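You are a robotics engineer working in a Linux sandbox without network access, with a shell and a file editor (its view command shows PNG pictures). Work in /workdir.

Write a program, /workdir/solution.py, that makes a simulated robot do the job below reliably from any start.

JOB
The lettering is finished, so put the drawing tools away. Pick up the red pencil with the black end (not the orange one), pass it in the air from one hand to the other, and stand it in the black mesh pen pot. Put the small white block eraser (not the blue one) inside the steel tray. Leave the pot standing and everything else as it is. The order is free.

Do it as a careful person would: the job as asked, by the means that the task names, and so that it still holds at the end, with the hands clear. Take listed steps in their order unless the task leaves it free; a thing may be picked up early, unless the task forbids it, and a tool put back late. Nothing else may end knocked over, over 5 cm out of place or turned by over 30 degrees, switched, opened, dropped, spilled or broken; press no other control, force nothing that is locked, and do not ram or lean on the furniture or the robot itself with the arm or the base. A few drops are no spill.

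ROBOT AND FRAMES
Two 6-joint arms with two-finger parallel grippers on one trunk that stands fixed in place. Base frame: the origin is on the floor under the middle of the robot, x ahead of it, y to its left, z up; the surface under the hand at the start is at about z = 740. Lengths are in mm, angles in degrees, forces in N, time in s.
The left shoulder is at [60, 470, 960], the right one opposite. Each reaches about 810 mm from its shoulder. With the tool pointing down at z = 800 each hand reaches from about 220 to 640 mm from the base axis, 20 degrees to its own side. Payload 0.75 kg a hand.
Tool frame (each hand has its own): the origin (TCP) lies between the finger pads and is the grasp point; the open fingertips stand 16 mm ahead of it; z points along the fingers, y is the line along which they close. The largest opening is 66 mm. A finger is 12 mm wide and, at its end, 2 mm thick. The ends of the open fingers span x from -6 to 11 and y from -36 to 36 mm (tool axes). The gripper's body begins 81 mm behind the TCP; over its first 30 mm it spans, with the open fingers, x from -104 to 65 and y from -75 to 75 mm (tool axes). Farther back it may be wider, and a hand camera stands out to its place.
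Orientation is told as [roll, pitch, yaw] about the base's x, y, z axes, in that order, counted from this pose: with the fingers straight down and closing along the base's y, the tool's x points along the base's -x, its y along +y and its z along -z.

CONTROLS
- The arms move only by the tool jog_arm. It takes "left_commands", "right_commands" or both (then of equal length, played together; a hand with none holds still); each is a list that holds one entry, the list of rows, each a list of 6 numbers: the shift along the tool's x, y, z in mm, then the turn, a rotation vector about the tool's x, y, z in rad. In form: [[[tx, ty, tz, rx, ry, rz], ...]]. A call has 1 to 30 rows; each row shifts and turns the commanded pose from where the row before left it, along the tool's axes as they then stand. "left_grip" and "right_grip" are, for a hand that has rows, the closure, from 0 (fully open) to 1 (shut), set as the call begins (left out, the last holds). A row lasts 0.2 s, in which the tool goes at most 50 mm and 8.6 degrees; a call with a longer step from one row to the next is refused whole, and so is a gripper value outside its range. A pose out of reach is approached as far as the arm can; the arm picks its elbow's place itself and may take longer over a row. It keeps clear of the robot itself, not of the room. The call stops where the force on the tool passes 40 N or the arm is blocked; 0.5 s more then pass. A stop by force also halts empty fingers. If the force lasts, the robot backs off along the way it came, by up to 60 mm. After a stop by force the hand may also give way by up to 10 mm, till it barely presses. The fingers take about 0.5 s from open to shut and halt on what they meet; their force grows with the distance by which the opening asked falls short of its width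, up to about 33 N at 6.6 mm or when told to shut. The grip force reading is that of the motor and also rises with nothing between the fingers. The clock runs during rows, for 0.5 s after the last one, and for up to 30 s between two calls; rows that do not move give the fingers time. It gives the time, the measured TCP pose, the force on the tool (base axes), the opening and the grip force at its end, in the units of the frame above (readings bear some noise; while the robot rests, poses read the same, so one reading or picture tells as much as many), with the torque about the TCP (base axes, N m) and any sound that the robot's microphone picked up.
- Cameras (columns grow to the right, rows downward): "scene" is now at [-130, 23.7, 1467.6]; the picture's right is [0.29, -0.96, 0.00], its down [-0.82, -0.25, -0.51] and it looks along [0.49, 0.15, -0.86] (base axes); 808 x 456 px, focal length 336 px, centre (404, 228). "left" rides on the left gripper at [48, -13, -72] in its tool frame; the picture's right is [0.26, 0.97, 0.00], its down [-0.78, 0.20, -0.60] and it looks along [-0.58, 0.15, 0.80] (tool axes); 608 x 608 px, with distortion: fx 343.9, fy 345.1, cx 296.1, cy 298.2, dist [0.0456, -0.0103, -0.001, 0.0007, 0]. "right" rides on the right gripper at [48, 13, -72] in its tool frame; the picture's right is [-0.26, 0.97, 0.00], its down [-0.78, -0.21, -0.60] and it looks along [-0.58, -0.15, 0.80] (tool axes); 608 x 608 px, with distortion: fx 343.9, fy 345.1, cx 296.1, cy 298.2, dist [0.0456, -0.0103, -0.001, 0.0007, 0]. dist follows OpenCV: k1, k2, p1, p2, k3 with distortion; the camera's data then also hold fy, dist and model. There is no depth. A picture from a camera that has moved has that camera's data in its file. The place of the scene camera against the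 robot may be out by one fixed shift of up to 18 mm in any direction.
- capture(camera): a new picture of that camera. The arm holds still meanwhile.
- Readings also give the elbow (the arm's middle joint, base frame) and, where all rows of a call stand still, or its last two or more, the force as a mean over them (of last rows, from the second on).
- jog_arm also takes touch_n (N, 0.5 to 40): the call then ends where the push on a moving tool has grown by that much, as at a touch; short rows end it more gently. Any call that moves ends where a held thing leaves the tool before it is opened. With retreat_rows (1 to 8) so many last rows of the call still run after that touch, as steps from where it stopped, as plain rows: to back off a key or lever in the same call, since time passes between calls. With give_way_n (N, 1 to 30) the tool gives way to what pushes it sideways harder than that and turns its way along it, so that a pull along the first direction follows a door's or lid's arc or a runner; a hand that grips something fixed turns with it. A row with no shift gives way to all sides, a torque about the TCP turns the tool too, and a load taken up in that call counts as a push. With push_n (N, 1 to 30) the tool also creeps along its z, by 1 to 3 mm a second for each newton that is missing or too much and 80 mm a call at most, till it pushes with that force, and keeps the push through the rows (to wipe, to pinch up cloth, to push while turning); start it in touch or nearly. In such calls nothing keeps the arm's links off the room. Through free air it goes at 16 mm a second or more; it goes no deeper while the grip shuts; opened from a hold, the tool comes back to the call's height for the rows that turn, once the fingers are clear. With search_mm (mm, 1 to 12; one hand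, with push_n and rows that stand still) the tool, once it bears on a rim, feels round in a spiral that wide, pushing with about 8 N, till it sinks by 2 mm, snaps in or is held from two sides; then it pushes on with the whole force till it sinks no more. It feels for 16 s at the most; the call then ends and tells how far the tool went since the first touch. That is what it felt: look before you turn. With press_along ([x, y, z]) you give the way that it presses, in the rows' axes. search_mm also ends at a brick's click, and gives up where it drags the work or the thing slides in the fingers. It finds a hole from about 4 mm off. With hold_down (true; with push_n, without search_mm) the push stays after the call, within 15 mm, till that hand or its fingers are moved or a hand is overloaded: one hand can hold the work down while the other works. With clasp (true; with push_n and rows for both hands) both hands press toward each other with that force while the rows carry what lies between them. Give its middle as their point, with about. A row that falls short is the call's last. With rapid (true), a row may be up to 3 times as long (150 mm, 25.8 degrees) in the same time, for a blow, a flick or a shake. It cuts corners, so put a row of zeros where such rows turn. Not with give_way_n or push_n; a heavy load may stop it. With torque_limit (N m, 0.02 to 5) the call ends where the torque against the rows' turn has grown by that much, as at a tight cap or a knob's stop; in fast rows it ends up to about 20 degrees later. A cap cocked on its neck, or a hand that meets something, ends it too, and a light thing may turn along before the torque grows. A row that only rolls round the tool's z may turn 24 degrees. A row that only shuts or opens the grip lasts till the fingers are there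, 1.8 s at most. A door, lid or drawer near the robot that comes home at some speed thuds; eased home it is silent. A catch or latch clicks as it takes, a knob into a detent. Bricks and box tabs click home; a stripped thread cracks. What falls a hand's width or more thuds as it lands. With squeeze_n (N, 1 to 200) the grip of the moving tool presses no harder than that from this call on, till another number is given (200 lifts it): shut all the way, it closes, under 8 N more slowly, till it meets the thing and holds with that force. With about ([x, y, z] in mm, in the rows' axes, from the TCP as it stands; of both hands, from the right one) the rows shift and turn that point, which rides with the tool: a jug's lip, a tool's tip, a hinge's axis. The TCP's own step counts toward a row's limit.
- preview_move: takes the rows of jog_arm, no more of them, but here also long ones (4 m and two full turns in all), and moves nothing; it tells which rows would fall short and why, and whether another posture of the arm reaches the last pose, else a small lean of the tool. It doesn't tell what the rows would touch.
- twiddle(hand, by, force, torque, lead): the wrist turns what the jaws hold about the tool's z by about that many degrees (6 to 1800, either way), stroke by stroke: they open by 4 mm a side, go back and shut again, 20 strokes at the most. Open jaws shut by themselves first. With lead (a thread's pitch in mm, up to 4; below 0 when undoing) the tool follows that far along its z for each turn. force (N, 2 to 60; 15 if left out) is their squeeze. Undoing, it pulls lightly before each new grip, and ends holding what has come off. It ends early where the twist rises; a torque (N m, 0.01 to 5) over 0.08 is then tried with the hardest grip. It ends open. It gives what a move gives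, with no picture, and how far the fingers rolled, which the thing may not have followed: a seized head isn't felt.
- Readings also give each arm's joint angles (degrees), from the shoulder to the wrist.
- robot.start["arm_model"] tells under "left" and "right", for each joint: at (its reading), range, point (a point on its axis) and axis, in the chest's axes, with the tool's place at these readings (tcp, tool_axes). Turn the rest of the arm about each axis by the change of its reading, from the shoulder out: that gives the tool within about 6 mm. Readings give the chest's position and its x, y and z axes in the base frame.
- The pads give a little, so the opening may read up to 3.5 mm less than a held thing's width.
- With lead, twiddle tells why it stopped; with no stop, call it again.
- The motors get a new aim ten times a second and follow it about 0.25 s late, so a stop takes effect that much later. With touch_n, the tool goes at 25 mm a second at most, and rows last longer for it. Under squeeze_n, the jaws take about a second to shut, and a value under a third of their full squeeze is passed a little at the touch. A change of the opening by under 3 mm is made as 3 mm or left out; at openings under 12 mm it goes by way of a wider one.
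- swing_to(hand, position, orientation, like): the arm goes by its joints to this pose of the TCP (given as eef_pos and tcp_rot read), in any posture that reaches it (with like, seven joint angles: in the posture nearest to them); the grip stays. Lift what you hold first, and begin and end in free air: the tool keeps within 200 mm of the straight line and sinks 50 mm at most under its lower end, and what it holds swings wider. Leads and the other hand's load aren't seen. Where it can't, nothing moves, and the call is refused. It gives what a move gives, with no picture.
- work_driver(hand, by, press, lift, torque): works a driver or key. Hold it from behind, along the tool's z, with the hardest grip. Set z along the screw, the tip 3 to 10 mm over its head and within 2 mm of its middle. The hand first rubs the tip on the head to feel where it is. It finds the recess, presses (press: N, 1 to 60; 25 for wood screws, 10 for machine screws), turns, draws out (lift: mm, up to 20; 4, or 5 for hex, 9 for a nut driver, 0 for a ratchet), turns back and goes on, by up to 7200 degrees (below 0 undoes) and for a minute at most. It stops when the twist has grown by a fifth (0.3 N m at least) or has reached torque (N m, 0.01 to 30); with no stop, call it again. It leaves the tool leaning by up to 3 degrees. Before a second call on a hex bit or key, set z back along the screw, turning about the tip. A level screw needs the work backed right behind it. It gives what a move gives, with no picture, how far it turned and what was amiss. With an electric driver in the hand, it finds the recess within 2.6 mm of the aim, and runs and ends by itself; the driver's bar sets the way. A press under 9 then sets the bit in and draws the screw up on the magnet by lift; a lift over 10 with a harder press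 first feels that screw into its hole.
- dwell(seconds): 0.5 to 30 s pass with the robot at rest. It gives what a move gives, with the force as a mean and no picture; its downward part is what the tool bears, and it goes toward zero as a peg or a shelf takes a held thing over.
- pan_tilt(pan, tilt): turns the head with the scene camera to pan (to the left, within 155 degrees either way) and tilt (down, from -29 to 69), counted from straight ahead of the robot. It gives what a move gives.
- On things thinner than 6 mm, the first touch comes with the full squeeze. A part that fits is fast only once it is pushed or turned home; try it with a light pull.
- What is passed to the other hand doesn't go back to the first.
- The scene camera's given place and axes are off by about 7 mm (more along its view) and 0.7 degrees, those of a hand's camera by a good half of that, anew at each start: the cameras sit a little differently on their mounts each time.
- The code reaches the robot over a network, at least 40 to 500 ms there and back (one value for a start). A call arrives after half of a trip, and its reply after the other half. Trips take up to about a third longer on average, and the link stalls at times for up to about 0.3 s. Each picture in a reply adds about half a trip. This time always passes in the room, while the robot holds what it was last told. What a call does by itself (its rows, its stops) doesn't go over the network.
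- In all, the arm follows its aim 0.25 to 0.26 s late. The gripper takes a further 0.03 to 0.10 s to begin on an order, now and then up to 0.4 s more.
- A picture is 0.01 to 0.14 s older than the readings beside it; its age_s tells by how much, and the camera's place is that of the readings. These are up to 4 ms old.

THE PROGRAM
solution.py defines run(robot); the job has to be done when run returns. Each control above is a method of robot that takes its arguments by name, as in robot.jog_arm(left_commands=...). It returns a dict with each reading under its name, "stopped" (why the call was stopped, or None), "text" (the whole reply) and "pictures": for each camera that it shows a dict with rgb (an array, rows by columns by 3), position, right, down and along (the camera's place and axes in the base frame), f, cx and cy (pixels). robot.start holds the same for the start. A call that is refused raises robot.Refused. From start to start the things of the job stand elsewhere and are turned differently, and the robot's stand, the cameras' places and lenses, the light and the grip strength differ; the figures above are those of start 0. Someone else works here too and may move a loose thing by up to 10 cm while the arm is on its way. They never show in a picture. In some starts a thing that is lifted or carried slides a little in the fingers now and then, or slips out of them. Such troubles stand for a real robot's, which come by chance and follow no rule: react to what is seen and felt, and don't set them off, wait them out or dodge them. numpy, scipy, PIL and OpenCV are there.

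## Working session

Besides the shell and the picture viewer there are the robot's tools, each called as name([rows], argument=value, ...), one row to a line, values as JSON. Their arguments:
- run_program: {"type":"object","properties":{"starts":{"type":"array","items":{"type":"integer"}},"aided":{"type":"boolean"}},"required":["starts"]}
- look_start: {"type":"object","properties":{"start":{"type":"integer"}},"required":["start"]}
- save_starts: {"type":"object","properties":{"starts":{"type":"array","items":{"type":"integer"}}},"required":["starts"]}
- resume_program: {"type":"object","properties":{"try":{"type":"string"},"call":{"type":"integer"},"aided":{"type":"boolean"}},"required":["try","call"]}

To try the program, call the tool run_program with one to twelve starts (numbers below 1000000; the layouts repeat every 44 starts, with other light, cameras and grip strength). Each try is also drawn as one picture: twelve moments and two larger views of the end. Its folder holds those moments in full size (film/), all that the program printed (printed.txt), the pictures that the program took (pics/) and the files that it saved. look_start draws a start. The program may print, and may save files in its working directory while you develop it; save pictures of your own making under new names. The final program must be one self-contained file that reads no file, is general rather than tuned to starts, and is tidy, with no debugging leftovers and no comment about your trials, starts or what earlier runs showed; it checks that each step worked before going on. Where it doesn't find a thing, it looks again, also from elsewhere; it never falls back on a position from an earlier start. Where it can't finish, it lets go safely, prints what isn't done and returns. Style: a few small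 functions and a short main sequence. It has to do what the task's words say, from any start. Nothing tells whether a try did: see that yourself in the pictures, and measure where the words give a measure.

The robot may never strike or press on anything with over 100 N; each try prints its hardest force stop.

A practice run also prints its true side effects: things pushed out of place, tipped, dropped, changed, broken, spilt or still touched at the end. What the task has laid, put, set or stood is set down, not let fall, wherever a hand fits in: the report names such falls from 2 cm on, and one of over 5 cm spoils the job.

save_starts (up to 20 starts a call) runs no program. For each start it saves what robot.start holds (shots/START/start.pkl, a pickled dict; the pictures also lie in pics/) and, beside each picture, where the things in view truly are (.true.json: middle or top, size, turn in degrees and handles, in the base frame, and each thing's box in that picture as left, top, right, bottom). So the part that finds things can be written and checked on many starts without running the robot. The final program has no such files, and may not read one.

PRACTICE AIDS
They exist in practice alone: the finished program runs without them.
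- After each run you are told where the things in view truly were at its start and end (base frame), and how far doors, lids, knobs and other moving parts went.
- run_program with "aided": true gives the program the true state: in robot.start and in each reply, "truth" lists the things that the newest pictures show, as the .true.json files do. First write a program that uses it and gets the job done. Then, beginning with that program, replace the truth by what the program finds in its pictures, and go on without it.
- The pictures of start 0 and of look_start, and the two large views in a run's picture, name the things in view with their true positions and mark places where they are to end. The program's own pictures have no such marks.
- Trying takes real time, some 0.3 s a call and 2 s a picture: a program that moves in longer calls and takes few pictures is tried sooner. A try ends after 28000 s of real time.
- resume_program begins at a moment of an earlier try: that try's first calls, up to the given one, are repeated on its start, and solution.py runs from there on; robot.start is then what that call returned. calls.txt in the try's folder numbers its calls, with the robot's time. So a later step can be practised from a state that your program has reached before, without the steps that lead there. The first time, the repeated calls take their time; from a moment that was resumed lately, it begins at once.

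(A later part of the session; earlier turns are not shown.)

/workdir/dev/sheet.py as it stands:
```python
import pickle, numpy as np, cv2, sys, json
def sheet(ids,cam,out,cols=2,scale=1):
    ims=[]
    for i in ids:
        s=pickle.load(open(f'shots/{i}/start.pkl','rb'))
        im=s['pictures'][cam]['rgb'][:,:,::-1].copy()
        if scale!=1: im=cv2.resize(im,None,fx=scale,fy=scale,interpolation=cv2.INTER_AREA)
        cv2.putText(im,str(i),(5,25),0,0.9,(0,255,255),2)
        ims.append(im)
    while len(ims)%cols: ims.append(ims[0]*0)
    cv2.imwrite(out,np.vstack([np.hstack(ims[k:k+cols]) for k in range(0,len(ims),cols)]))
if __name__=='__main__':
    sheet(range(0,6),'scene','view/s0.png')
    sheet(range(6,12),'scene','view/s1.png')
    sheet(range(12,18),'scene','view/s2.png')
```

View /workdir/view/s0.png

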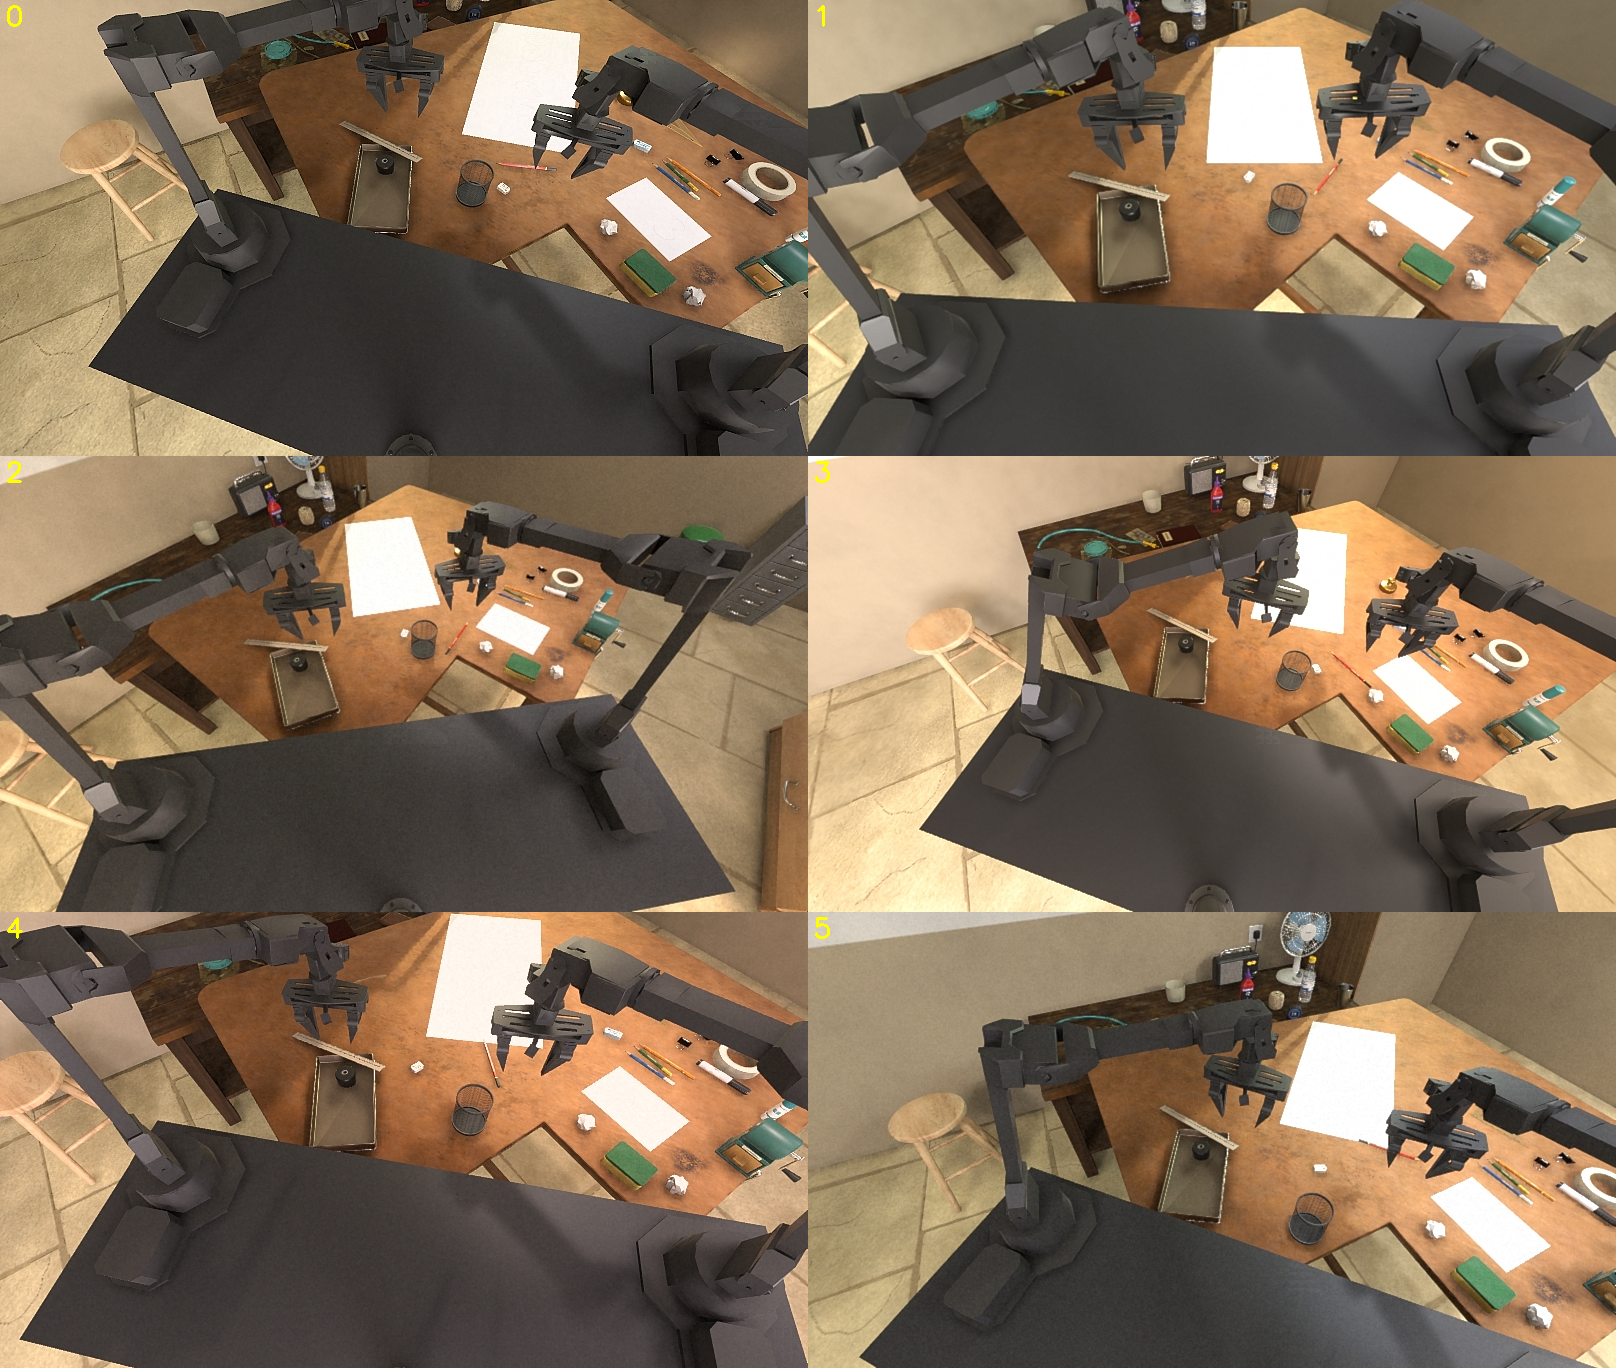

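View /workdir/view/s1.png

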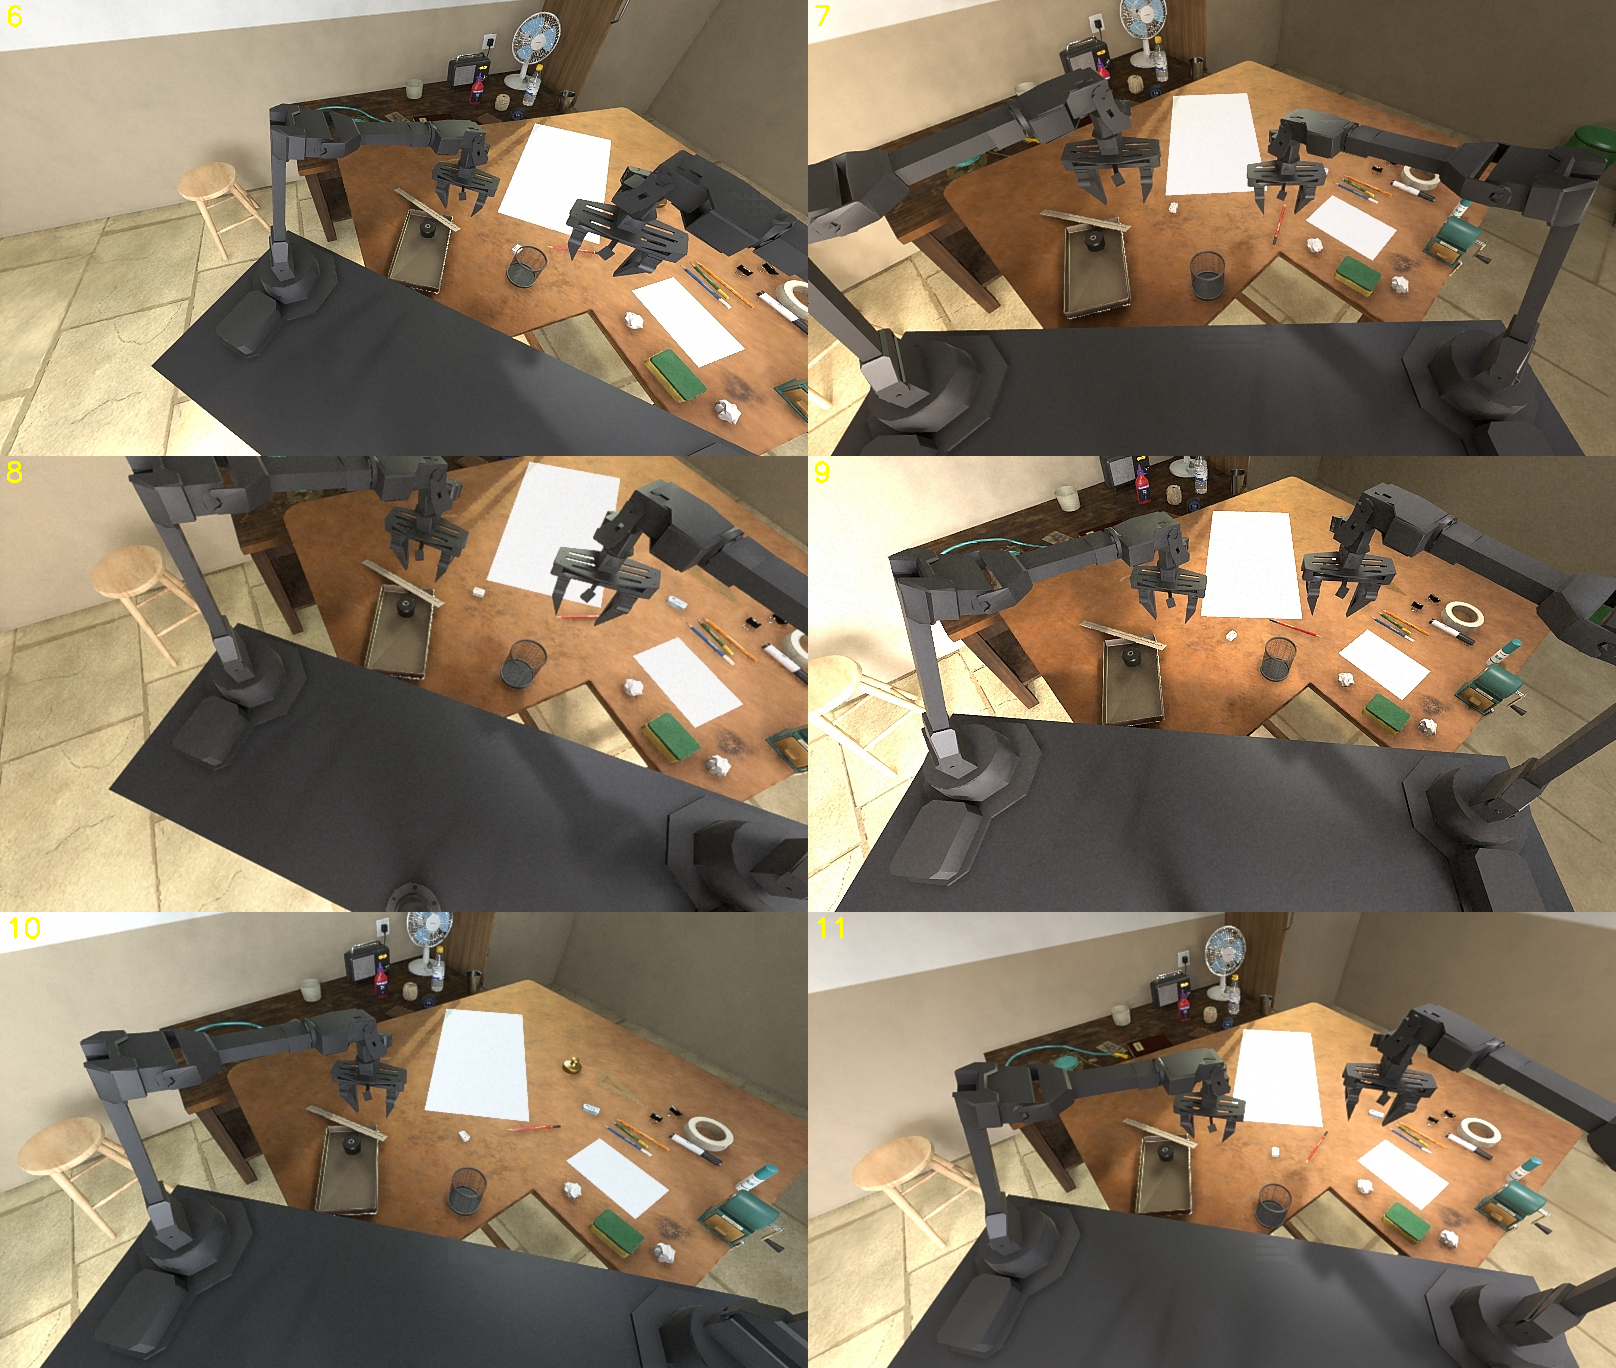

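```bash
cd /workdir; python3 - <<'E'
import sys; sys.path.insert(0,'dev')
from sheet import *
sheet(range(1,13),'right','view/r0.png',cols=4,scale=0.75)
import json,pickle
for i in range(32):
    s=pickle.load(open(f'/workdir/shots/{i}/start.pkl','rb'))
    T={}
    for c in ['scene','left','right']:
        for t in json.load(open(f'/workdir/shots/{i}/pics/000_{c}.true.json'))['things']:
            if 'centre' in t: T[t['name']]=t
    g=lambda n: (T[n]['centre'][:2],T[n].get('yaw')) if n in T else None
    p=s['pictures']
    print(i,'pen',g('HB pencil'),'er',g('eraser'),'pot',g('pen pot')[0],'tray',g('steel tray'), 'f',p['scene']['f'],p['left']['f'],p['right']['f'],p['scene']['position'])
E
```

```text
0 pen ([552.0, -110.0], -81.0) er ([453.0, -64.0], 61.0) pot [410.0, 17.0] tray ([360.0, 253.0], -166.0) f 335.7 343.9 343.9 [-130.    23.7 1467.6]
1 pen ([619.0, -277.0], -34.0) er ([604.0, -64.0], -32.0) pot [460.0, -147.0] tray ([395.0, 218.0], -166.0) f 379.0 343.9 343.9 [-117.     4.3 1477.5]
2 pen ([503.0, -291.0], 140.0) er ([544.0, -115.0], -25.0) pot [470.0, -166.0] tray ([395.0, 218.0], -166.0) f 284.5 343.9 343.9 [-123.2  -11.9 1471.6]
3 pen ([494.0, -260.0], -130.0) er ([460.0, -157.0], 30.0) pot [398.0, -80.0] tray ([360.0, 253.0], -166.0) f 282.7 343.9 343.9 [-127.4   22.6 1469.7]
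4 pen ([561.0, -96.0], -162.0) er ([503.0, 95.0], -43.0) pot [361.0, -57.0] tray ([360.0, 253.0], -166.0) f 361.4 343.9 343.9 [-129.6   15.6 1466.1]
5 pen ([630.0, -225.0], 84.0) er ([493.0, -53.0], 111.0) pot [305.0, -51.0] tray ([360.0, 253.0], -166.0) f 344.9 343.9 343.9 [-117.4   34.5 1485. ]
6 pen ([578.0, -168.0], -71.0) er ([495.0, -10.0], 158.0) pot [409.0, -43.0] tray ([360.0, 253.0], -166.0) f 292.5 343.9 343.9 [-125.    42.3 1480.1]
7 pen ([534.0, -218.0], 160.0) er ([601.0, 96.0], 168.0) pot [325.0, -5.0] tray ([395.0, 289.0], -166.0) f 339.5 343.9 343.9 [-111.7   -2.5 1484.1]
8 pen ([589.0, -197.0], -68.0) er ([565.0, 98.0], -91.0) pot [345.0, -65.0] tray ([360.0, 253.0], -166.0) f 328.6 343.9 343.9 [-137.7   29.4 1463.1]
9 pen ([595.0, -209.0], 69.0) er ([545.0, -12.0], 144.0) pot [430.0, -140.0] tray ([360.0, 253.0], -166.0) f 317.5 343.9 343.9 [-122.9    7.7 1471.5]
10 pen ([612.0, -245.0], -73.0) er ([536.0, -44.0], 42.0) pot [322.0, -62.0] tray ([360.0, 253.0], -166.0) f 327.8 343.9 343.9 [-115.2   19.4 1482.1]
11 pen ([541.0, -207.0], -28.0) er ([497.0, -74.0], -180.0) pot [277.0, -66.0] tray ([360.0, 253.0], -166.0) f 295.4 343.9 343.9 [-114.4   16.  1482.4]
12 pen ([562.0, -211.0], 22.0) er ([561.0, -73.0], 152.0) pot [302.0, -29.0] tray ([360.0, 253.0], -166.0) f 356.9 343.9 343.9 [-114.6   14.1 1481.7]
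13 pen ([617.0, -149.0], -28.0) er ([537.0, -5.0], -179.0) pot [404.0, -73.0] tray ([360.0, 324.0], -166.0) f 304.0 343.9 343.9 [-122.5   33.3 1478.4]
14 pen ([563.0, -213.0], 163.0) er ([473.0, 12.0], 165.0) pot [376.0, -86.0] tray ([395.0, 289.0], -166.0) f 362.2 343.9 343.9 [-121.6   25.9 1476.5]
15 pen ([515.0, -264.0], 138.0) er ([514.0, -70.0], 149.0) pot [334.0, -69.0] tray ([360.0, 253.0], -166.0) f 332.7 343.9 343.9 [-135.4   10.8 1460.8]
16 pen ([566.0, -226.0], -143.0) er ([468.0, -130.0], 156.0) pot [383.0, -91.0] tray ([430.0, 253.0], -166.0) f 361.3 343.9 343.9 [-130.6    8.3 1464.4]
17 pen ([602.0, -225.0], 74.0) er ([542.0, 86.0], -38.0) pot [449.0, -105.0] tray ([395.0, 288.0], -166.0) f 346.7 343.9 343.9 [-125.7    2.  1468.3]
18 pen ([535.0, -240.0], -124.0) er ([498.0, -124.0], 69.0) pot [431.0, -66.0] tray ([395.0, 218.0], -166.0) f 292.2 343.9 343.9 [-130.4    4.5 1464.2]
19 pen ([623.0, -126.0], 153.0) er ([610.0, 85.0], -36.0) pot [447.0, -71.0] tray ([395.0, 288.0], -166.0) f 317.0 343.9 343.9 [-128.    30.1 1471.5]
20 pen ([509.0, -221.0], -130.0) er ([456.0, 60.0], 167.0) pot [364.0, -63.0] tray ([360.0, 253.0], -166.0) f 293.9 343.9 343.9 [-138.9   -3.6 1457.7]
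21 pen ([609.0, -110.0], 4.0) er ([585.0, 72.0], 146.0) pot [364.0, -11.0] tray ([360.0, 324.0], -166.0) f 314.7 343.9 343.9 [-118.5    9.3 1476.3]
22 pen ([572.0, -203.0], -2.0) er ([473.0, 8.0], 89.0) pot [386.0, -113.0] tray ([360.0, 253.0], -166.0) f 346.7 343.9 343.9 [-131.     6.1 1463.9]
23 pen ([522.0, -215.0], -144.0) er ([392.0, 13.0], -83.0) pot [305.0, -20.0] tray ([395.0, 289.0], -166.0) f 288.6 343.9 343.9 [-133.4    9.9 1462.2]
24 pen ([447.0, -228.0], 41.0) er ([539.0, 79.0], 60.0) pot [352.0, -37.0] tray ([395.0, 288.0], -166.0) f 308.2 343.9 343.9 [-117.    -1.5 1477.5]
25 pen ([491.0, -270.0], -102.0) er ([728.0, -424.0], -110.0) pot [413.0, -191.0] tray ([360.0, 253.0], -166.0) f 313.4 343.9 343.9 [-134.2   26.6 1465. ]
26 pen ([536.0, -128.0], 45.0) er ([494.0, -23.0], 131.0) pot [397.0, -82.0] tray ([395.0, 289.0], -166.0) f 336.6 343.9 343.9 [-1.1200e+02 -1.0000e-01  1.4835e+03]
27 pen ([602.0, -100.0], 150.0) er ([503.0, -124.0], 173.0) pot [355.0, -137.0] tray ([360.0, 253.0], -166.0) f 273.7 343.9 343.9 [-1.1340e+02  7.0000e-01  1.4817e+03]
28 pen ([527.0, -180.0], -136.0) er ([497.0, -74.0], 67.0) pot [286.0, -23.0] tray ([360.0, 253.0], -166.0) f 343.2 343.9 343.9 [-110.3   13.8 1487.3]
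29 pen ([620.0, -196.0], 105.0) er ([461.0, -23.0], -156.0) pot [298.0, -78.0] tray ([360.0, 253.0], -166.0) f 313.4 343.9 343.9 [-109.    15.3 1489.6]
30 pen ([565.0, -59.0], 144.0) er ([462.0, 8.0], -110.0) pot [429.0, 83.0] tray ([360.0, 324.0], -166.0) f 321.6 343.9 343.9 [-113.7    7.7 1481.8]
31 pen ([564.0, -223.0], 72.0) er ([566.0, 51.0], 37.0) pot [366.0, -41.0] tray ([360.0, 253.0], -166.0) f 274.3 343.9 343.9 [-123.    28.5 1475.9]
```

View /workdir/view/r0.png

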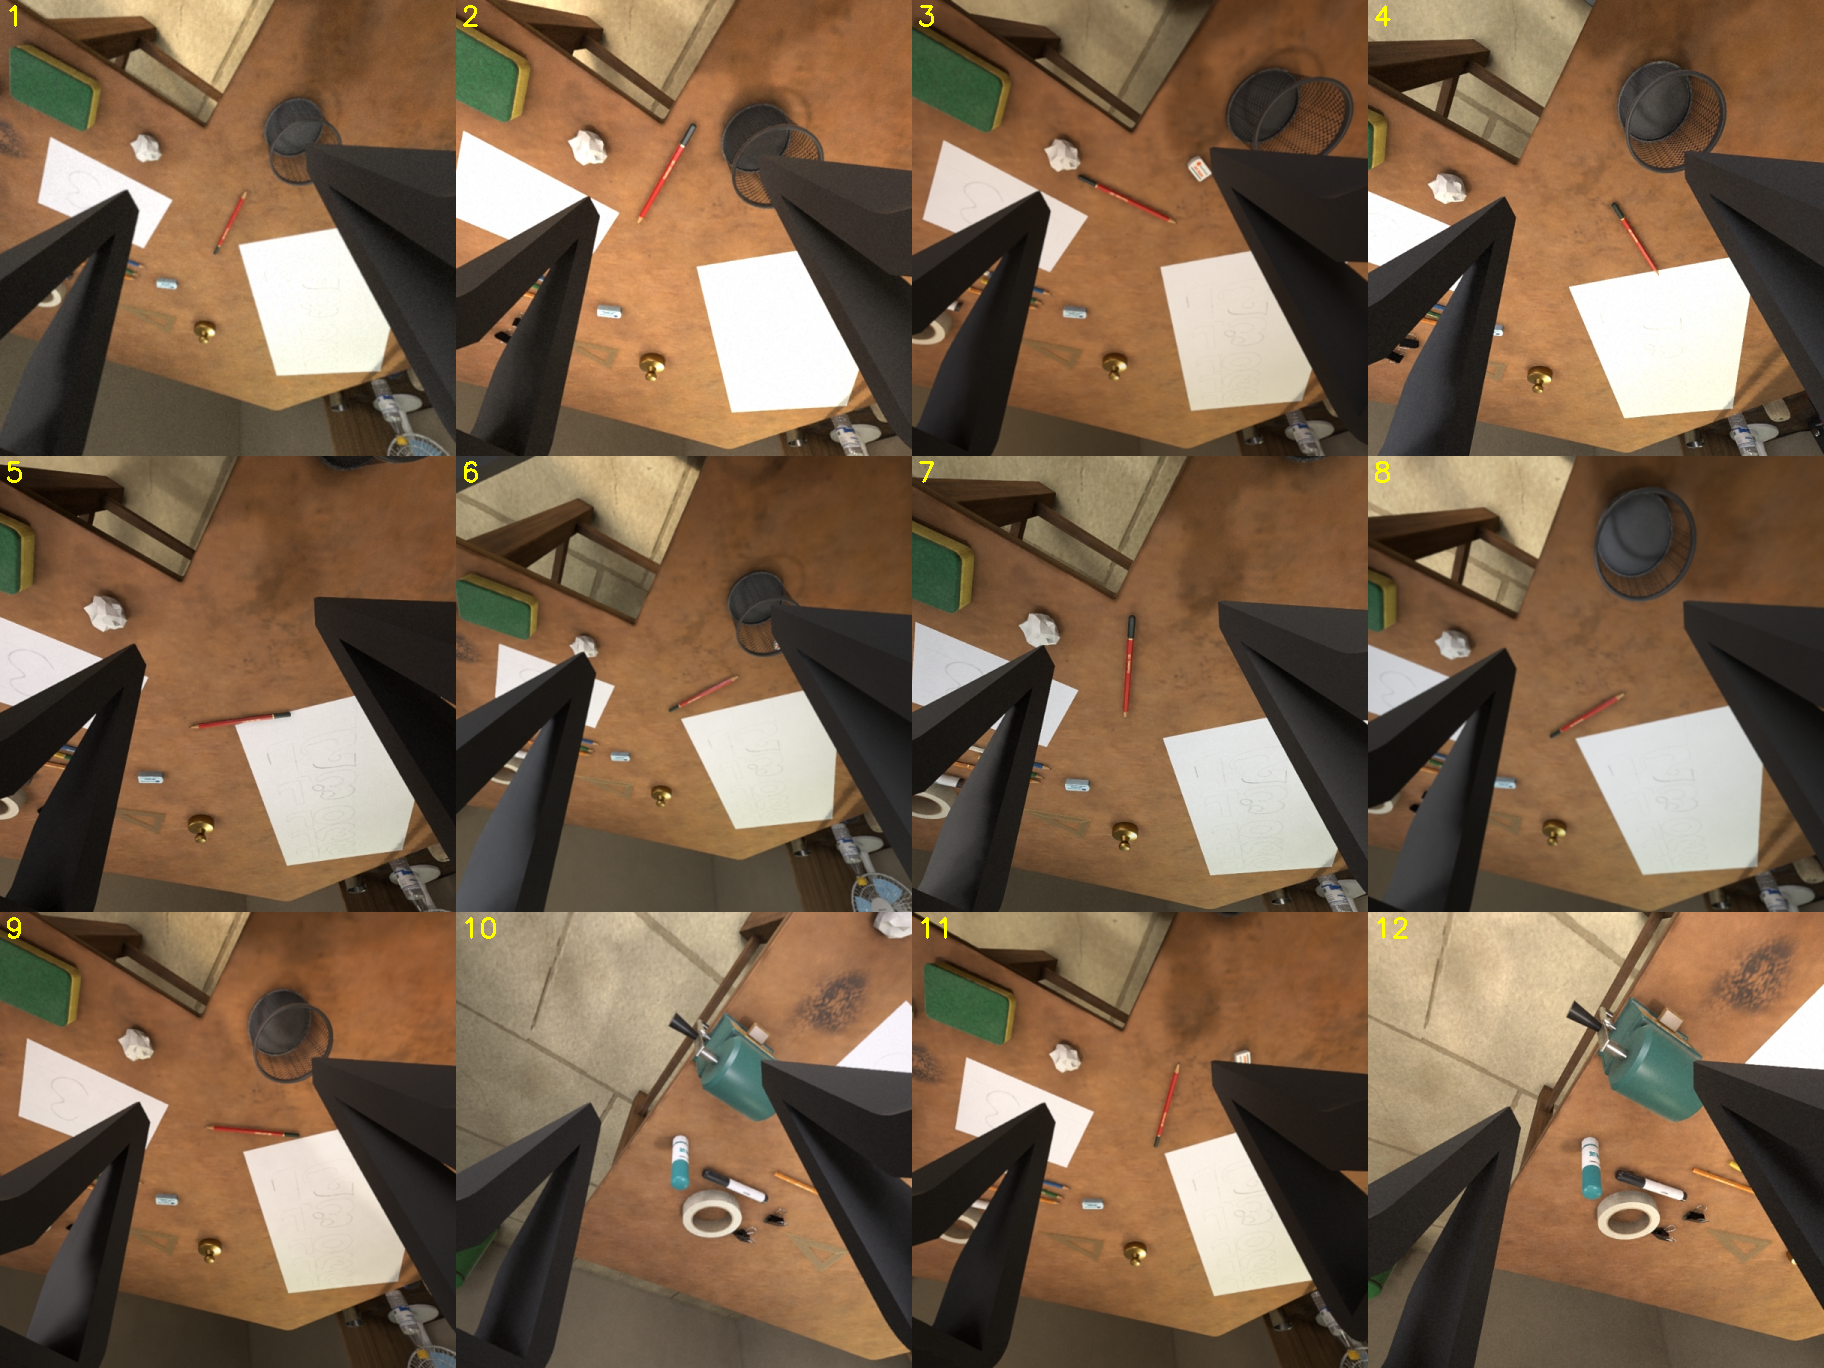

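```bash
cd /workdir; cat shots/25/pics/000_scene.true.json | python3 -c "
import json,sys
for t in json.load(sys.stdin)['things']: print(t)"; cat shots/25/pics/000_right.true.json | python3 -c "
import json,sys
for t in json.load(sys.stdin)['things']: print(t)"
cat > solution.py <<'E'
import numpy as np, pickle, time
from scipy.spatial.transform import Rotation as Rot
R0=np.diag([-1.,1,-1])
def pose(r,h):
    return np.array(r[h+'_eef_pos']), Rot.from_euler('xyz',r[h+'_tcp_rot'],degrees=True).as_matrix()@R0
def show(tag,r,h='right'):
    print(tag,'t',r.get('time'),r.get(h+'_eef_pos'),r.get(h+'_tcp_rot'),'F',r.get(h+'_contact_force'),'gap',r.get(h+'_finger_gap'),r.get(h+'_grip_force'),'stop',r.get('stopped'),list(r.get('pictures',{})))
def run(robot):
    log=[]
    r=robot.start; show('start',r)
    Z=[0]*6
    r=robot.jog_arm(right_commands=[[Z]]); show('zero',r); print(r['text']); print(list(r)); log.append(r)
    for k in range(2):
        r=robot.jog_arm(right_commands=[[Z]]); show('zero',r)
    r=robot.jog_arm(right_commands=[[[-40,0,0,0,0,0]]*3]); show('x+120',r); log.append(r)
    r=robot.dwell(seconds=1); show('dwell',r)
    r=robot.jog_arm(right_commands=[[Z]]); show('zero',r)
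    for k in range(4):
        r=robot.jog_arm(right_commands=[[[0,2,0,0,0,0]]]); show('y+2',r)
    for k in range(4):
        r=robot.jog_arm(right_commands=[[[0,-2,0,0,0,0]]]); show('y-2',r)
    r=robot.jog_arm(right_commands=[[[0,-40,0,0,0,0]]*2]); show('y-80',r); log.append(r)
    r=robot.preview_move(right_commands=[[[-300,0,0,0,0,0]]]); print(r['text'],list(r))
    r=robot.jog_arm(right_commands=[[[0,0,40,0,0,0]]*5]); show('down200',r); log.append(r)
    r=robot.capture(camera='right'); print(r['text'],list(r)); log.append(r)
    r=robot.jog_arm(right_commands=[[Z]*3],right_grip=0.5); show('half',r); r=robot.capture(camera='right'); log.append(r)
    r=robot.jog_arm(right_commands=[[Z]*3],right_grip=1); show('shut',r); r=robot.capture(camera='right'); log.append(r)
    r=robot.jog_arm(right_commands=[[Z]*3],right_grip=0.7); show('0.7',r)
    r=robot.jog_arm(right_commands=[[[0,0,4,0,0,0]]*25],touch_n=4); show('touch',r); print(r['text']); r=robot.capture(camera='right'); log.append(r)
    r=robot.dwell(seconds=1); show('dwell',r)
    r=robot.jog_arm(right_commands=[[Z]]); show('zero',r)
    for k in range(4):
        r=robot.jog_arm(right_commands=[[[0,0,-2,0,0,0]]]); show('up2',r)
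    r=robot.jog_arm(right_commands=[[[0,0,-40,0,0,0]]*4]); show('up',r)
    r=robot.pan_tilt(pan=0,tilt=50); print(r['text'],list(r['pictures'])); log.append(r)
    r=robot.swing_to(hand='right',position=[300,-500,1000],orientation=[0,0,0]); show('swing',r); print(r['text'])
    r=robot.capture(camera='scene'); log.append(r)
    pickle.dump(log,open('log.pkl','wb'))
E
```

```text
{'name': 'HB pencil', 'centre': [491.0, -270.0, 744.0], 'size': [172.0, 8.0, 7.0], 'yaw': -102.0, 'tilt': 0, 'foot_top_z': [740.0, 747.0], 'box': [563, 189, 623, 217]}
{'name': 'pen pot', 'top': [413.0, -191.0, 744.0], 'size': [55.0, 55.0], 'yaw': 54.0}
{'name': 'eraser', 'centre': [390.0, -76.0, 745.0], 'size': [32.0, 20.0, 11.0], 'yaw': -64.0, 'tilt': 0, 'foot_top_z': [740.0, 751.0], 'box': [507, 205, 520, 214]}
{'name': 'steel tray', 'top': [360.0, 253.0, 744.0], 'size': [259.0, 134.0], 'yaw': -166.0}
{'name': 'pen pot', 'centre': [413.0, -191.0, 789.0], 'size': [80.0, 80.0, 98.0], 'yaw': 54.0, 'tilt': 0, 'foot_top_z': [740.0, 838.0], 'box': [541, 183, 591, 230]}
{'name': 'paper ball', 'centre': [403.0, -332.0, 757.0], 'corners': [[422.0, -333.0, 755.0], [415.0, -312.0, 761.0], [382.0, -332.0, 757.0], [395.0, -350.0, 755.0]], 'top_z': 775.0, 'box': [606, 224, 624, 240]}
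{'name': 'steel tray', 'centre': [360.0, 253.0, 753.0], 'size': [275.0, 150.0, 27.0], 'yaw': -166.0, 'tilt': 0, 'foot_top_z': [740.0, 767.0], 'box': [362, 142, 426, 230]}
{'name': 'pot sharpener', 'centre': [426.0, 267.0, 760.0], 'size': [52.0, 52.0, 32.0], 'yaw': -135.0, 'tilt': 0, 'foot_top_z': [744.0, 776.0], 'box': [391, 154, 409, 173]}
{'name': 'sponge', 'centre': [304.0, -417.0, 756.0], 'corners': [[297.0, -471.0, 743.0], [356.0, -403.0, 743.0], [311.0, -364.0, 743.0], [252.0, -431.0, 757.0]], 'top_z': 772.0, 'box': [623, 255, 680, 303]}
{'name': 'practice sheet', 'centre': [487.0, -459.0, 740.0], 'corners': [[465.0, -585.0, 740.0], [614.0, -437.0, 740.0], [509.0, -332.0, 740.0], [361.0, -481.0, 740.0]], 'top_z': 740.0, 'own_corners': [[509.0, -332.0, 740.0], [361.0, -481.0, 740.0], [465.0, -585.0, 740.0], [614.0, -437.0, 740.0]], 'lies_open': 1.0, 'box': [614, 185, 718, 268]}
{'name': 'ruler', 'centre': [505.0, 315.0, 764.0], 'size': [305.0, 26.0, 2.0], 'yaw': -112.0, 'tilt': 13, 'foot_top_z': [740.0, 788.0], 'box': [358, 120, 436, 162]}
{'name': 'paper ball', 'centre': [276.0, -516.0, 755.0], 'corners': [[280.0, -536.0, 759.0], [295.0, -509.0, 755.0], [265.0, -502.0, 755.0], [259.0, -529.0, 753.0]], 'top_z': 774.0, 'box': [684, 294, 709, 314]}
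{'name': '2B pencil', 'centre': [622.0, -509.0, 744.0], 'size': [150.0, 8.0, 7.0], 'yaw': -131.0, 'tilt': 0, 'foot_top_z': [740.0, 747.0], 'box': [662, 171, 708, 209]}
{'name': 'eraser', 'centre': [728.0, -424.0, 746.0], 'size': [48.0, 21.0, 12.0], 'yaw': -110.0, 'tilt': 0, 'foot_top_z': [740.0, 752.0]}
{'name': '4B pencil', 'centre': [649.0, -522.0, 744.0], 'size': [125.0, 8.0, 7.0], 'yaw': -137.0, 'tilt': 0, 'foot_top_z': [740.0, 747.0], 'box': [672, 168, 707, 200]}
{'name': 'colour pencil', 'centre': [656.0, -557.0, 744.0], 'size': [165.0, 8.0, 7.0], 'yaw': -129.0, 'tilt': 0, 'foot_top_z': [740.0, 747.0], 'box': [677, 166, 730, 206]}
{'name': 'HB pencil', 'centre': [491.0, -270.0, 744.0], 'size': [172.0, 8.0, 7.0], 'yaw': -102.0, 'tilt': 0, 'foot_top_z': [740.0, 747.0], 'box': [181, 180, 377, 198]}
{'name': 'pen pot', 'top': [413.0, -191.0, 744.0], 'size': [55.0, 55.0], 'yaw': 54.0}
{'name': 'eraser', 'centre': [390.0, -76.0, 745.0], 'size': [32.0, 20.0, 11.0], 'yaw': -64.0, 'tilt': 0, 'foot_top_z': [740.0, 751.0], 'box': [532, -22, 588, 8]}
{'name': 'steel tray', 'top': [360.0, 253.0, 744.0], 'size': [259.0, 134.0], 'yaw': -166.0}
{'name': 'pen pot', 'centre': [413.0, -191.0, 789.0], 'size': [80.0, 80.0, 98.0], 'yaw': 54.0, 'tilt': 0, 'foot_top_z': [740.0, 838.0], 'box': [307, -20, 486, 171]}
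{'name': 'paper ball', 'centre': [403.0, -332.0, 757.0], 'corners': [[422.0, -333.0, 755.0], [415.0, -312.0, 761.0], [382.0, -332.0, 757.0], [395.0, -350.0, 755.0]], 'top_z': 775.0, 'box': [131, 51, 200, 123]}
{'name': 'steel tray', 'centre': [360.0, 253.0, 753.0], 'size': [275.0, 150.0, 27.0], 'yaw': -166.0, 'tilt': 0, 'foot_top_z': [740.0, 767.0]}
{'name': 'pot sharpener', 'centre': [426.0, 267.0, 760.0], 'size': [52.0, 52.0, 32.0], 'yaw': -135.0, 'tilt': 0, 'foot_top_z': [744.0, 776.0]}
{'name': 'sponge', 'centre': [304.0, -417.0, 756.0], 'corners': [[297.0, -471.0, 743.0], [356.0, -403.0, 743.0], [311.0, -364.0, 743.0], [252.0, -431.0, 757.0]], 'top_z': 772.0, 'box': [-22, -22, 55, 27]}
{'name': 'practice sheet', 'centre': [487.0, -459.0, 740.0], 'corners': [[465.0, -585.0, 740.0], [614.0, -437.0, 740.0], [509.0, -332.0, 740.0], [361.0, -481.0, 740.0]], 'top_z': 740.0, 'own_corners': [[509.0, -332.0, 740.0], [361.0, -481.0, 740.0], [465.0, -585.0, 740.0], [614.0, -437.0, 740.0]], 'lies_open': 1.0, 'box': [-20, 71, 220, 281]}
{'name': 'ruler', 'centre': [505.0, 315.0, 764.0], 'size': [305.0, 26.0, 2.0], 'yaw': -112.0, 'tilt': 13, 'foot_top_z': [740.0, 788.0]}
{'name': 'paper ball', 'centre': [276.0, -516.0, 755.0], 'corners': [[280.0, -536.0, 759.0], [295.0, -509.0, 755.0], [265.0, -502.0, 755.0], [259.0, -529.0, 753.0]], 'top_z': 774.0}
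{'name': '2B pencil', 'centre': [622.0, -509.0, 744.0], 'size': [150.0, 8.0, 7.0], 'yaw': -131.0, 'tilt': 0, 'foot_top_z': [740.0, 747.0], 'box': [38, 298, 129, 337]}
{'name': 'eraser', 'centre': [728.0, -424.0, 746.0], 'size': [48.0, 21.0, 12.0], 'yaw': -110.0, 'tilt': 0, 'foot_top_z': [740.0, 752.0], 'box': [186, 367, 224, 387]}
{'name': '4B pencil', 'centre': [649.0, -522.0, 744.0], 'size': [125.0, 8.0, 7.0], 'yaw': -137.0, 'tilt': 0, 'foot_top_z': [740.0, 747.0], 'box': [108, 340, 121, 350]}
{'name': 'colour pencil', 'centre': [656.0, -557.0, 744.0], 'size': [165.0, 8.0, 7.0], 'yaw': -129.0, 'tilt': 0, 'foot_top_z': [740.0, 747.0], 'box': [97, 351, 115, 361]}
```

run_program(starts=[0], aided=true)

```text
start 0: the program ran to its end; ended at 43 s after 35 calls; force stops 0; side effects: none; picture: runs/003_start0/film.png
truly, at the start (base frame, mm): HB pencil middle [552.0, -110.0, 744.0], turned -81.0 degrees; pen pot top [410.0, 17.0, 744.0], turned -149.0 degrees; eraser middle [453.0, -64.0, 745.0], turned 61.0 degrees; steel tray top [360.0, 253.0, 744.0], turned -166.0 degrees; pen pot middle [410.0, 17.0, 789.0], turned -149.0 degrees; pot sharpener middle [426.0, 267.0, 760.0], turned -135.0 degrees; steel tray middle [360.0, 253.0, 753.0], turned -166.0 degrees; ruler middle [505.0, 315.0, 764.0], turned -112.0 degrees; paper ball middle [403.0, -332.0, 757.0]; sponge middle [304.0, -417.0, 756.0]
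truly, at the end (base frame, mm): HB pencil middle [552.0, -110.0, 744.0], turned -81.0 degrees; pen pot top [410.0, 17.0, 744.0], turned -149.0 degrees; eraser middle [453.0, -64.0, 745.0], turned 61.0 degrees; steel tray top [360.0, 253.0, 744.0], turned -166.0 degrees; paper ball middle [277.0, -516.0, 755.0]; sponge middle [304.0, -417.0, 756.0]; pot sharpener middle [426.0, 267.0, 760.0], turned -135.0 degrees; steel tray middle [360.0, 253.0, 753.0], turned -166.0 degrees; sharpener crank middle [337.0, -724.0, 801.0], turned to 0.0 degrees (shut 0.0, open 360.0); shavings drawer middle [379.0, -675.0, 763.0], slid to 0.0 (shut 0.0, open 46.0); paper ball middle [403.0, -332.0, 757.0]; pen pot middle [410.0, 17.0, 789.0], turned -149.0 degrees; practice sheet middle [487.0, -459.0, 740.0], its own corners [[509.0, -332.0, 740.0], [361.0, -481.0, 740.0], [465.0, -585.0, 740.0], [614.0, -437.0, 740.0]], 100% lying open; ruler middle [505.0, 315.0, 764.0], turned -112.0 degrees; glue stick middle [509.0, -771.0, 788.0], turned -135.0 degrees; 2B pencil middle [622.0, -509.0, 744.0], turned -131.0 degrees
truly, parts that move: sharpener crank turns from 0 (shut) to 360 (open) degrees: 0 at the start, 0 to 0 on the way, 0 at the end; shavings drawer slides from 0 (shut) to 46 (open) mm: 0 at the start, 0 to 0 on the way, 0 at the end
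z of: [140.0, -210.0]
chest position: [-0.0, -0.0, 959.9]
chest axes: [[1.0, 0.0, 0.0002], [0.0, 1.0, 0.0], [-0.0002, 0.0, 1.0]]
head pan, tilt: [17.1, 59.5]
stopped in row 16 (right hand): the force on the tool changed by as much as was asked; the commanded pose now lies on the row's line, as far along as the tool got
dwell t 31.7 [452.3, -202.0, 755.9] [0.1, -0.3, 0.1] F [7.2, 4.6, 2.2] gap 20.1 0.2 stop None []
zero t 32.7 [452.3, -202.0, 756.0] [0.1, -0.3, 0.1] F [7.8, 4.7, 2.5] gap 20.1 0.0 stop None []
up2 t 33.7 [452.2, -201.9, 756.0] [0.1, -0.3, 0.1] F [1.3, 0.5, -1.1] gap 20.1 0.4 stop None []
up2 t 34.8 [452.0, -202.1, 756.0] [0.1, -0.2, 0.1] F [7.2, 5.3, -4.3] gap 19.9 0.0 stop None []
up2 t 35.8 [451.0, -202.8, 756.0] [-0.1, 0.0, 0.1] F [6.2, 4.0, -5.7] gap 19.9 0.1 stop None []
up2 t 36.8 [450.2, -203.2, 756.1] [-0.2, 0.2, 0.1] F [8.3, 5.9, -6.5] gap 19.9 0.1 stop None []
up t 38.5 [450.0, -203.4, 909.4] [-0.8, 1.0, 0.1] F [-1.1, -1.7, -9.0] gap 19.9 0.0 stop None []
time: 40.0
left_eef_pos: [368.1, 198.6, 1030.6]
left_tcp_rot: [0.4, 0.6, 0.0]
left_contact_force: [-0.6, 0.4, -1.3]
left_torque: [0.0, -0.05, 0.0]
left_finger_gap: 65.9
left_grip_force: 0.1
left_joint angles: [41.3, 10.6, 0.0, 82.1, 0.1, 88.1, 41.2]
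left_elbow: [144.8, 394.8, 1243.9]
right_eef_pos: [450.1, -203.3, 910.6]
right_tcp_rot: [-0.8, 1.1, 0.1]
right_contact_force: [-0.8, -1.2, -9.2]
right_torque: [0.21, -0.33, 0.02]
right_finger_gap: 19.9
right_grip_force: 0.0
right_joint angles: [34.4, 27.3, 0.0, 79.9, 0.0, 74.1, 34.2]
right_elbow: [217.0, -362.2, 1199.0]
chest position: [0.1, -0.0, 959.9]
chest axes: [[1.0, 0.0, 0.0], [0.0, 1.0, 0.0], [0.0, 0.0, 1.0]]
head pan, tilt: [0.0, 49.9] []
swing t 41.9 [302.6, -499.6, 995.2] [0.1, 0.8, 0.0] F [12.7, -1.2, 2.6] gap 19.9 0.1 stop None []
time: 41.9
left_eef_pos: [368.0, 198.6, 1030.6]
left_tcp_rot: [0.4, 0.6, 0.0]
left_contact_force: [0.1, 1.4, -0.2]
left_torque: [0.0, -0.03, 0.0]
left_finger_gap: 65.9
left_grip_force: 0.1
left_joint angles: [41.3, 10.6, 0.0, 82.1, 0.1, 88.1, 41.2]
left_elbow: [144.8, 394.8, 1243.9]
right_eef_pos: [302.6, -499.6, 995.2]
right_tcp_rot: [0.1, 0.8, 0.0]
right_contact_force: [12.7, -1.2, 2.6]
right_torque: [-0.13, -0.37, 0.01]
right_finger_gap: 19.9
right_grip_force: 0.1
right_joint angles: [-6.9, -19.7, 0.0, 122.7, 0.0, 77.8, -6.9]
right_elbow: [14.8, -464.9, 1263.1]
chest position: [0.1, -0.0, 959.9]
chest axes: [[1.0, -0.0001, 0.0], [0.0001, 1.0, 0.0], [0.0, 0.0, 1.0]]
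head pan, tilt: [0.0, 49.9]
```

```bash
cd /workdir; ls runs/003_start0 runs/003_start0/pics; grep -v -E '^(left_|right_|chest|head|time)' runs/003_start0/printed.txt | cut -c1-400 | head -60; cat runs/003_start0/calls.txt | cut -c1-200 | head -12
```

```text
runs/003_start0:
calls.txt
film
film.png
log.pkl
pics
printed.txt
solution.py

runs/003_start0/pics:
000_left.json
000_left.png
000_right.json
000_right.png
000_scene.json
000_scene.png
021_right.json
021_right.png
023_right.json
023_right.png
026_right.json
026_right.png
030_right.json
030_right.png
042_scene.json
042_scene.png
start t 0.0 [332.1, -123.8, 1003.5] [-0.6, 0.4, 0.1] F [0.6, -0.6, -0.5] gap 65.9 0.1 stop None ['scene', 'right', 'left']
zero t 0.9 [332.2, -124.1, 1003.6] [-0.7, 0.4, 0.1] F [-5.4, -7.6, -4.5] gap 65.9 0.1 stop None []
right joints allow a turn about the tool's z of: [120.0, -220.0]
['stopped', 'text', 'time', 'left_eef_pos', 'left_tcp_rot', 'left_contact_force', 'left_mean force', 'left_torque', 'left_finger_gap', 'left_grip_force', 'left_joint angles', 'left_elbow', 'right_eef_pos', 'right_tcp_rot', 'right_contact_force', 'right_mean force', 'right_torque', 'right_finger_gap', 'right_grip_force', 'right_joint angles', 'right_elbow', "right joints allow a turn about the tool
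zero t 2.0 [332.2, -124.0, 1003.8] [-0.6, 0.4, 0.1] F [-4.2, -7.7, -4.7] gap 65.9 0.1 stop None []
zero t 3.0 [332.2, -123.9, 1003.9] [-0.6, 0.4, 0.1] F [-4.7, -5.6, -4.2] gap 65.9 0.1 stop None []
x+120 t 4.4 [449.0, -122.9, 1007.0] [-0.5, 0.3, 0.0] F [-20.2, -18.9, -9.5] gap 65.9 0.0 stop None []
dwell t 6.2 [450.4, -122.8, 1006.3] [-0.5, 0.3, 0.1] F [-19.9, -17.6, -9.4] gap 65.9 0.0 stop None []
zero t 7.3 [450.6, -122.8, 1006.4] [-0.5, 0.3, 0.0] F [-18.7, -16.8, -8.6] gap 65.9 0.0 stop None []
y+2 t 8.3 [451.7, -121.8, 1006.1] [-0.5, 0.3, 0.0] F [-21.4, -20.0, -10.0] gap 65.9 0.0 stop None []
y+2 t 9.3 [452.7, -121.0, 1006.1] [-0.5, 0.3, 0.0] F [-22.2, -20.2, -10.8] gap 65.9 0.0 stop None []
y+2 t 10.4 [452.6, -118.6, 1006.5] [-0.5, 0.3, 0.1] F [-22.3, -21.1, -10.4] gap 65.9 0.0 stop None []
y+2 t 11.4 [452.4, -116.5, 1005.7] [-0.5, 0.3, 0.1] F [-22.8, -21.2, -10.6] gap 65.9 0.0 stop None []
y-2 t 12.4 [452.3, -116.4, 1005.6] [-0.5, 0.3, 0.1] F [-0.3, 1.1, 2.4] gap 65.9 0.0 stop None []
y-2 t 13.5 [451.6, -117.1, 1000.8] [-0.8, 0.7, 0.1] F [10.1, 10.3, 7.7] gap 65.9 0.1 stop None []
y-2 t 14.5 [451.7, -119.2, 994.7] [-1.1, 1.2, 0.1] F [18.9, 16.1, 8.0] gap 65.9 0.1 stop None []
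y-2 t 15.6 [452.2, -121.2, 991.9] [-1.3, 1.5, 0.1] F [21.4, 19.3, 8.0] gap 65.9 0.0 stop None []
y-80 t 16.8 [452.5, -198.0, 992.9] [-1.1, 1.7, 0.1] F [20.3, 14.2, 5.5] gap 65.9 0.1 stop None []
right hand would fall short: row 1 (row 1: the arm is stretched; short by 208.0 mm and 0.0 degrees; no clear posture reaches the last pose from here) ['stopped', 'text', 'right hand would fall short', 'truth', 'pictures']
down200 t 18.9 [451.7, -201.5, 812.4] [0.1, 0.0, 0.1] F [3.9, 3.2, 5.1] gap 65.9 0.0 stop None []
taken ['stopped', 'text', 'taken', 'truth', 'pictures']
half t 21.1 [452.0, -201.6, 810.3] [0.2, -0.2, 0.1] F [3.5, 2.2, 5.7] gap 33.1 0.1 stop None []
shut t 23.2 [451.7, -202.1, 809.4] [0.1, -0.2, 0.2] F [3.8, 2.7, 4.9] gap 0.0 25.7 stop None []
0.7 t 25.4 [451.4, -202.6, 809.0] [0.0, -0.1, 0.2] F [4.3, 1.6, 4.7] gap 19.9 0.1 stop None []
touch t 29.4 [452.3, -201.9, 755.9] [0.1, -0.2, 0.1] F [9.3, 5.6, 2.3] gap 20.3 0.6 stop stopped in row 16 (right hand): the force on the tool changed by as much as was asked; the commanded pose now lies on the row's line, as far along as the tool got []
right joints allow a turn about the tool's z of: [140.0, -210.0]
stopped in row 16 (right hand): the force on the tool changed by as much as was asked; the commanded pose now lies on the row's line, as far along as the tool got
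dwell t 31.7 [452.3, -202.0, 755.9] [0.1, -0.3, 0.1] F [7.2, 4.6, 2.2] gap 20.1 0.2 stop None []
zero t 32.7 [452.3, -202.0, 756.0] [0.1, -0.3, 0.1] F [7.8, 4.7, 2.5] gap 20.1 0.0 stop None []
up2 t 33.7 [452.2, -201.9, 756.0] [0.1, -0.3, 0.1] F [1.3, 0.5, -1.1] gap 20.1 0.4 stop None []
up2 t 34.8 [452.0, -202.1, 756.0] [0.1, -0.2, 0.1] F [7.2, 5.3, -4.3] gap 19.9 0.0 stop None []
up2 t 35.8 [451.0, -202.8, 756.0] [-0.1, 0.0, 0.1] F [6.2, 4.0, -5.7] gap 19.9 0.1 stop None []
up2 t 36.8 [450.2, -203.2, 756.1] [-0.2, 0.2, 0.1] F [8.3, 5.9, -6.5] gap 19.9 0.1 stop None []
up t 38.5 [450.0, -203.4, 909.4] [-0.8, 1.0, 0.1] F [-1.1, -1.7, -9.0] gap 19.9 0.0 stop None []
swing t 41.9 [302.6, -499.6, 995.2] [0.1, 0.8, 0.0] F [12.7, -1.2, 2.6] gap 19.9 0.1 stop None []
1 0.9 s jog_arm
2 2.0 s jog_arm
3 3.0 s jog_arm
4 4.4 s jog_arm
5 6.2 s dwell
6 7.3 s jog_arm
7 8.3 s jog_arm
8 9.3 s jog_arm
9 10.4 s jog_arm
10 11.4 s jog_arm
11 12.4 s jog_arm
12 13.5 s jog_arm
```

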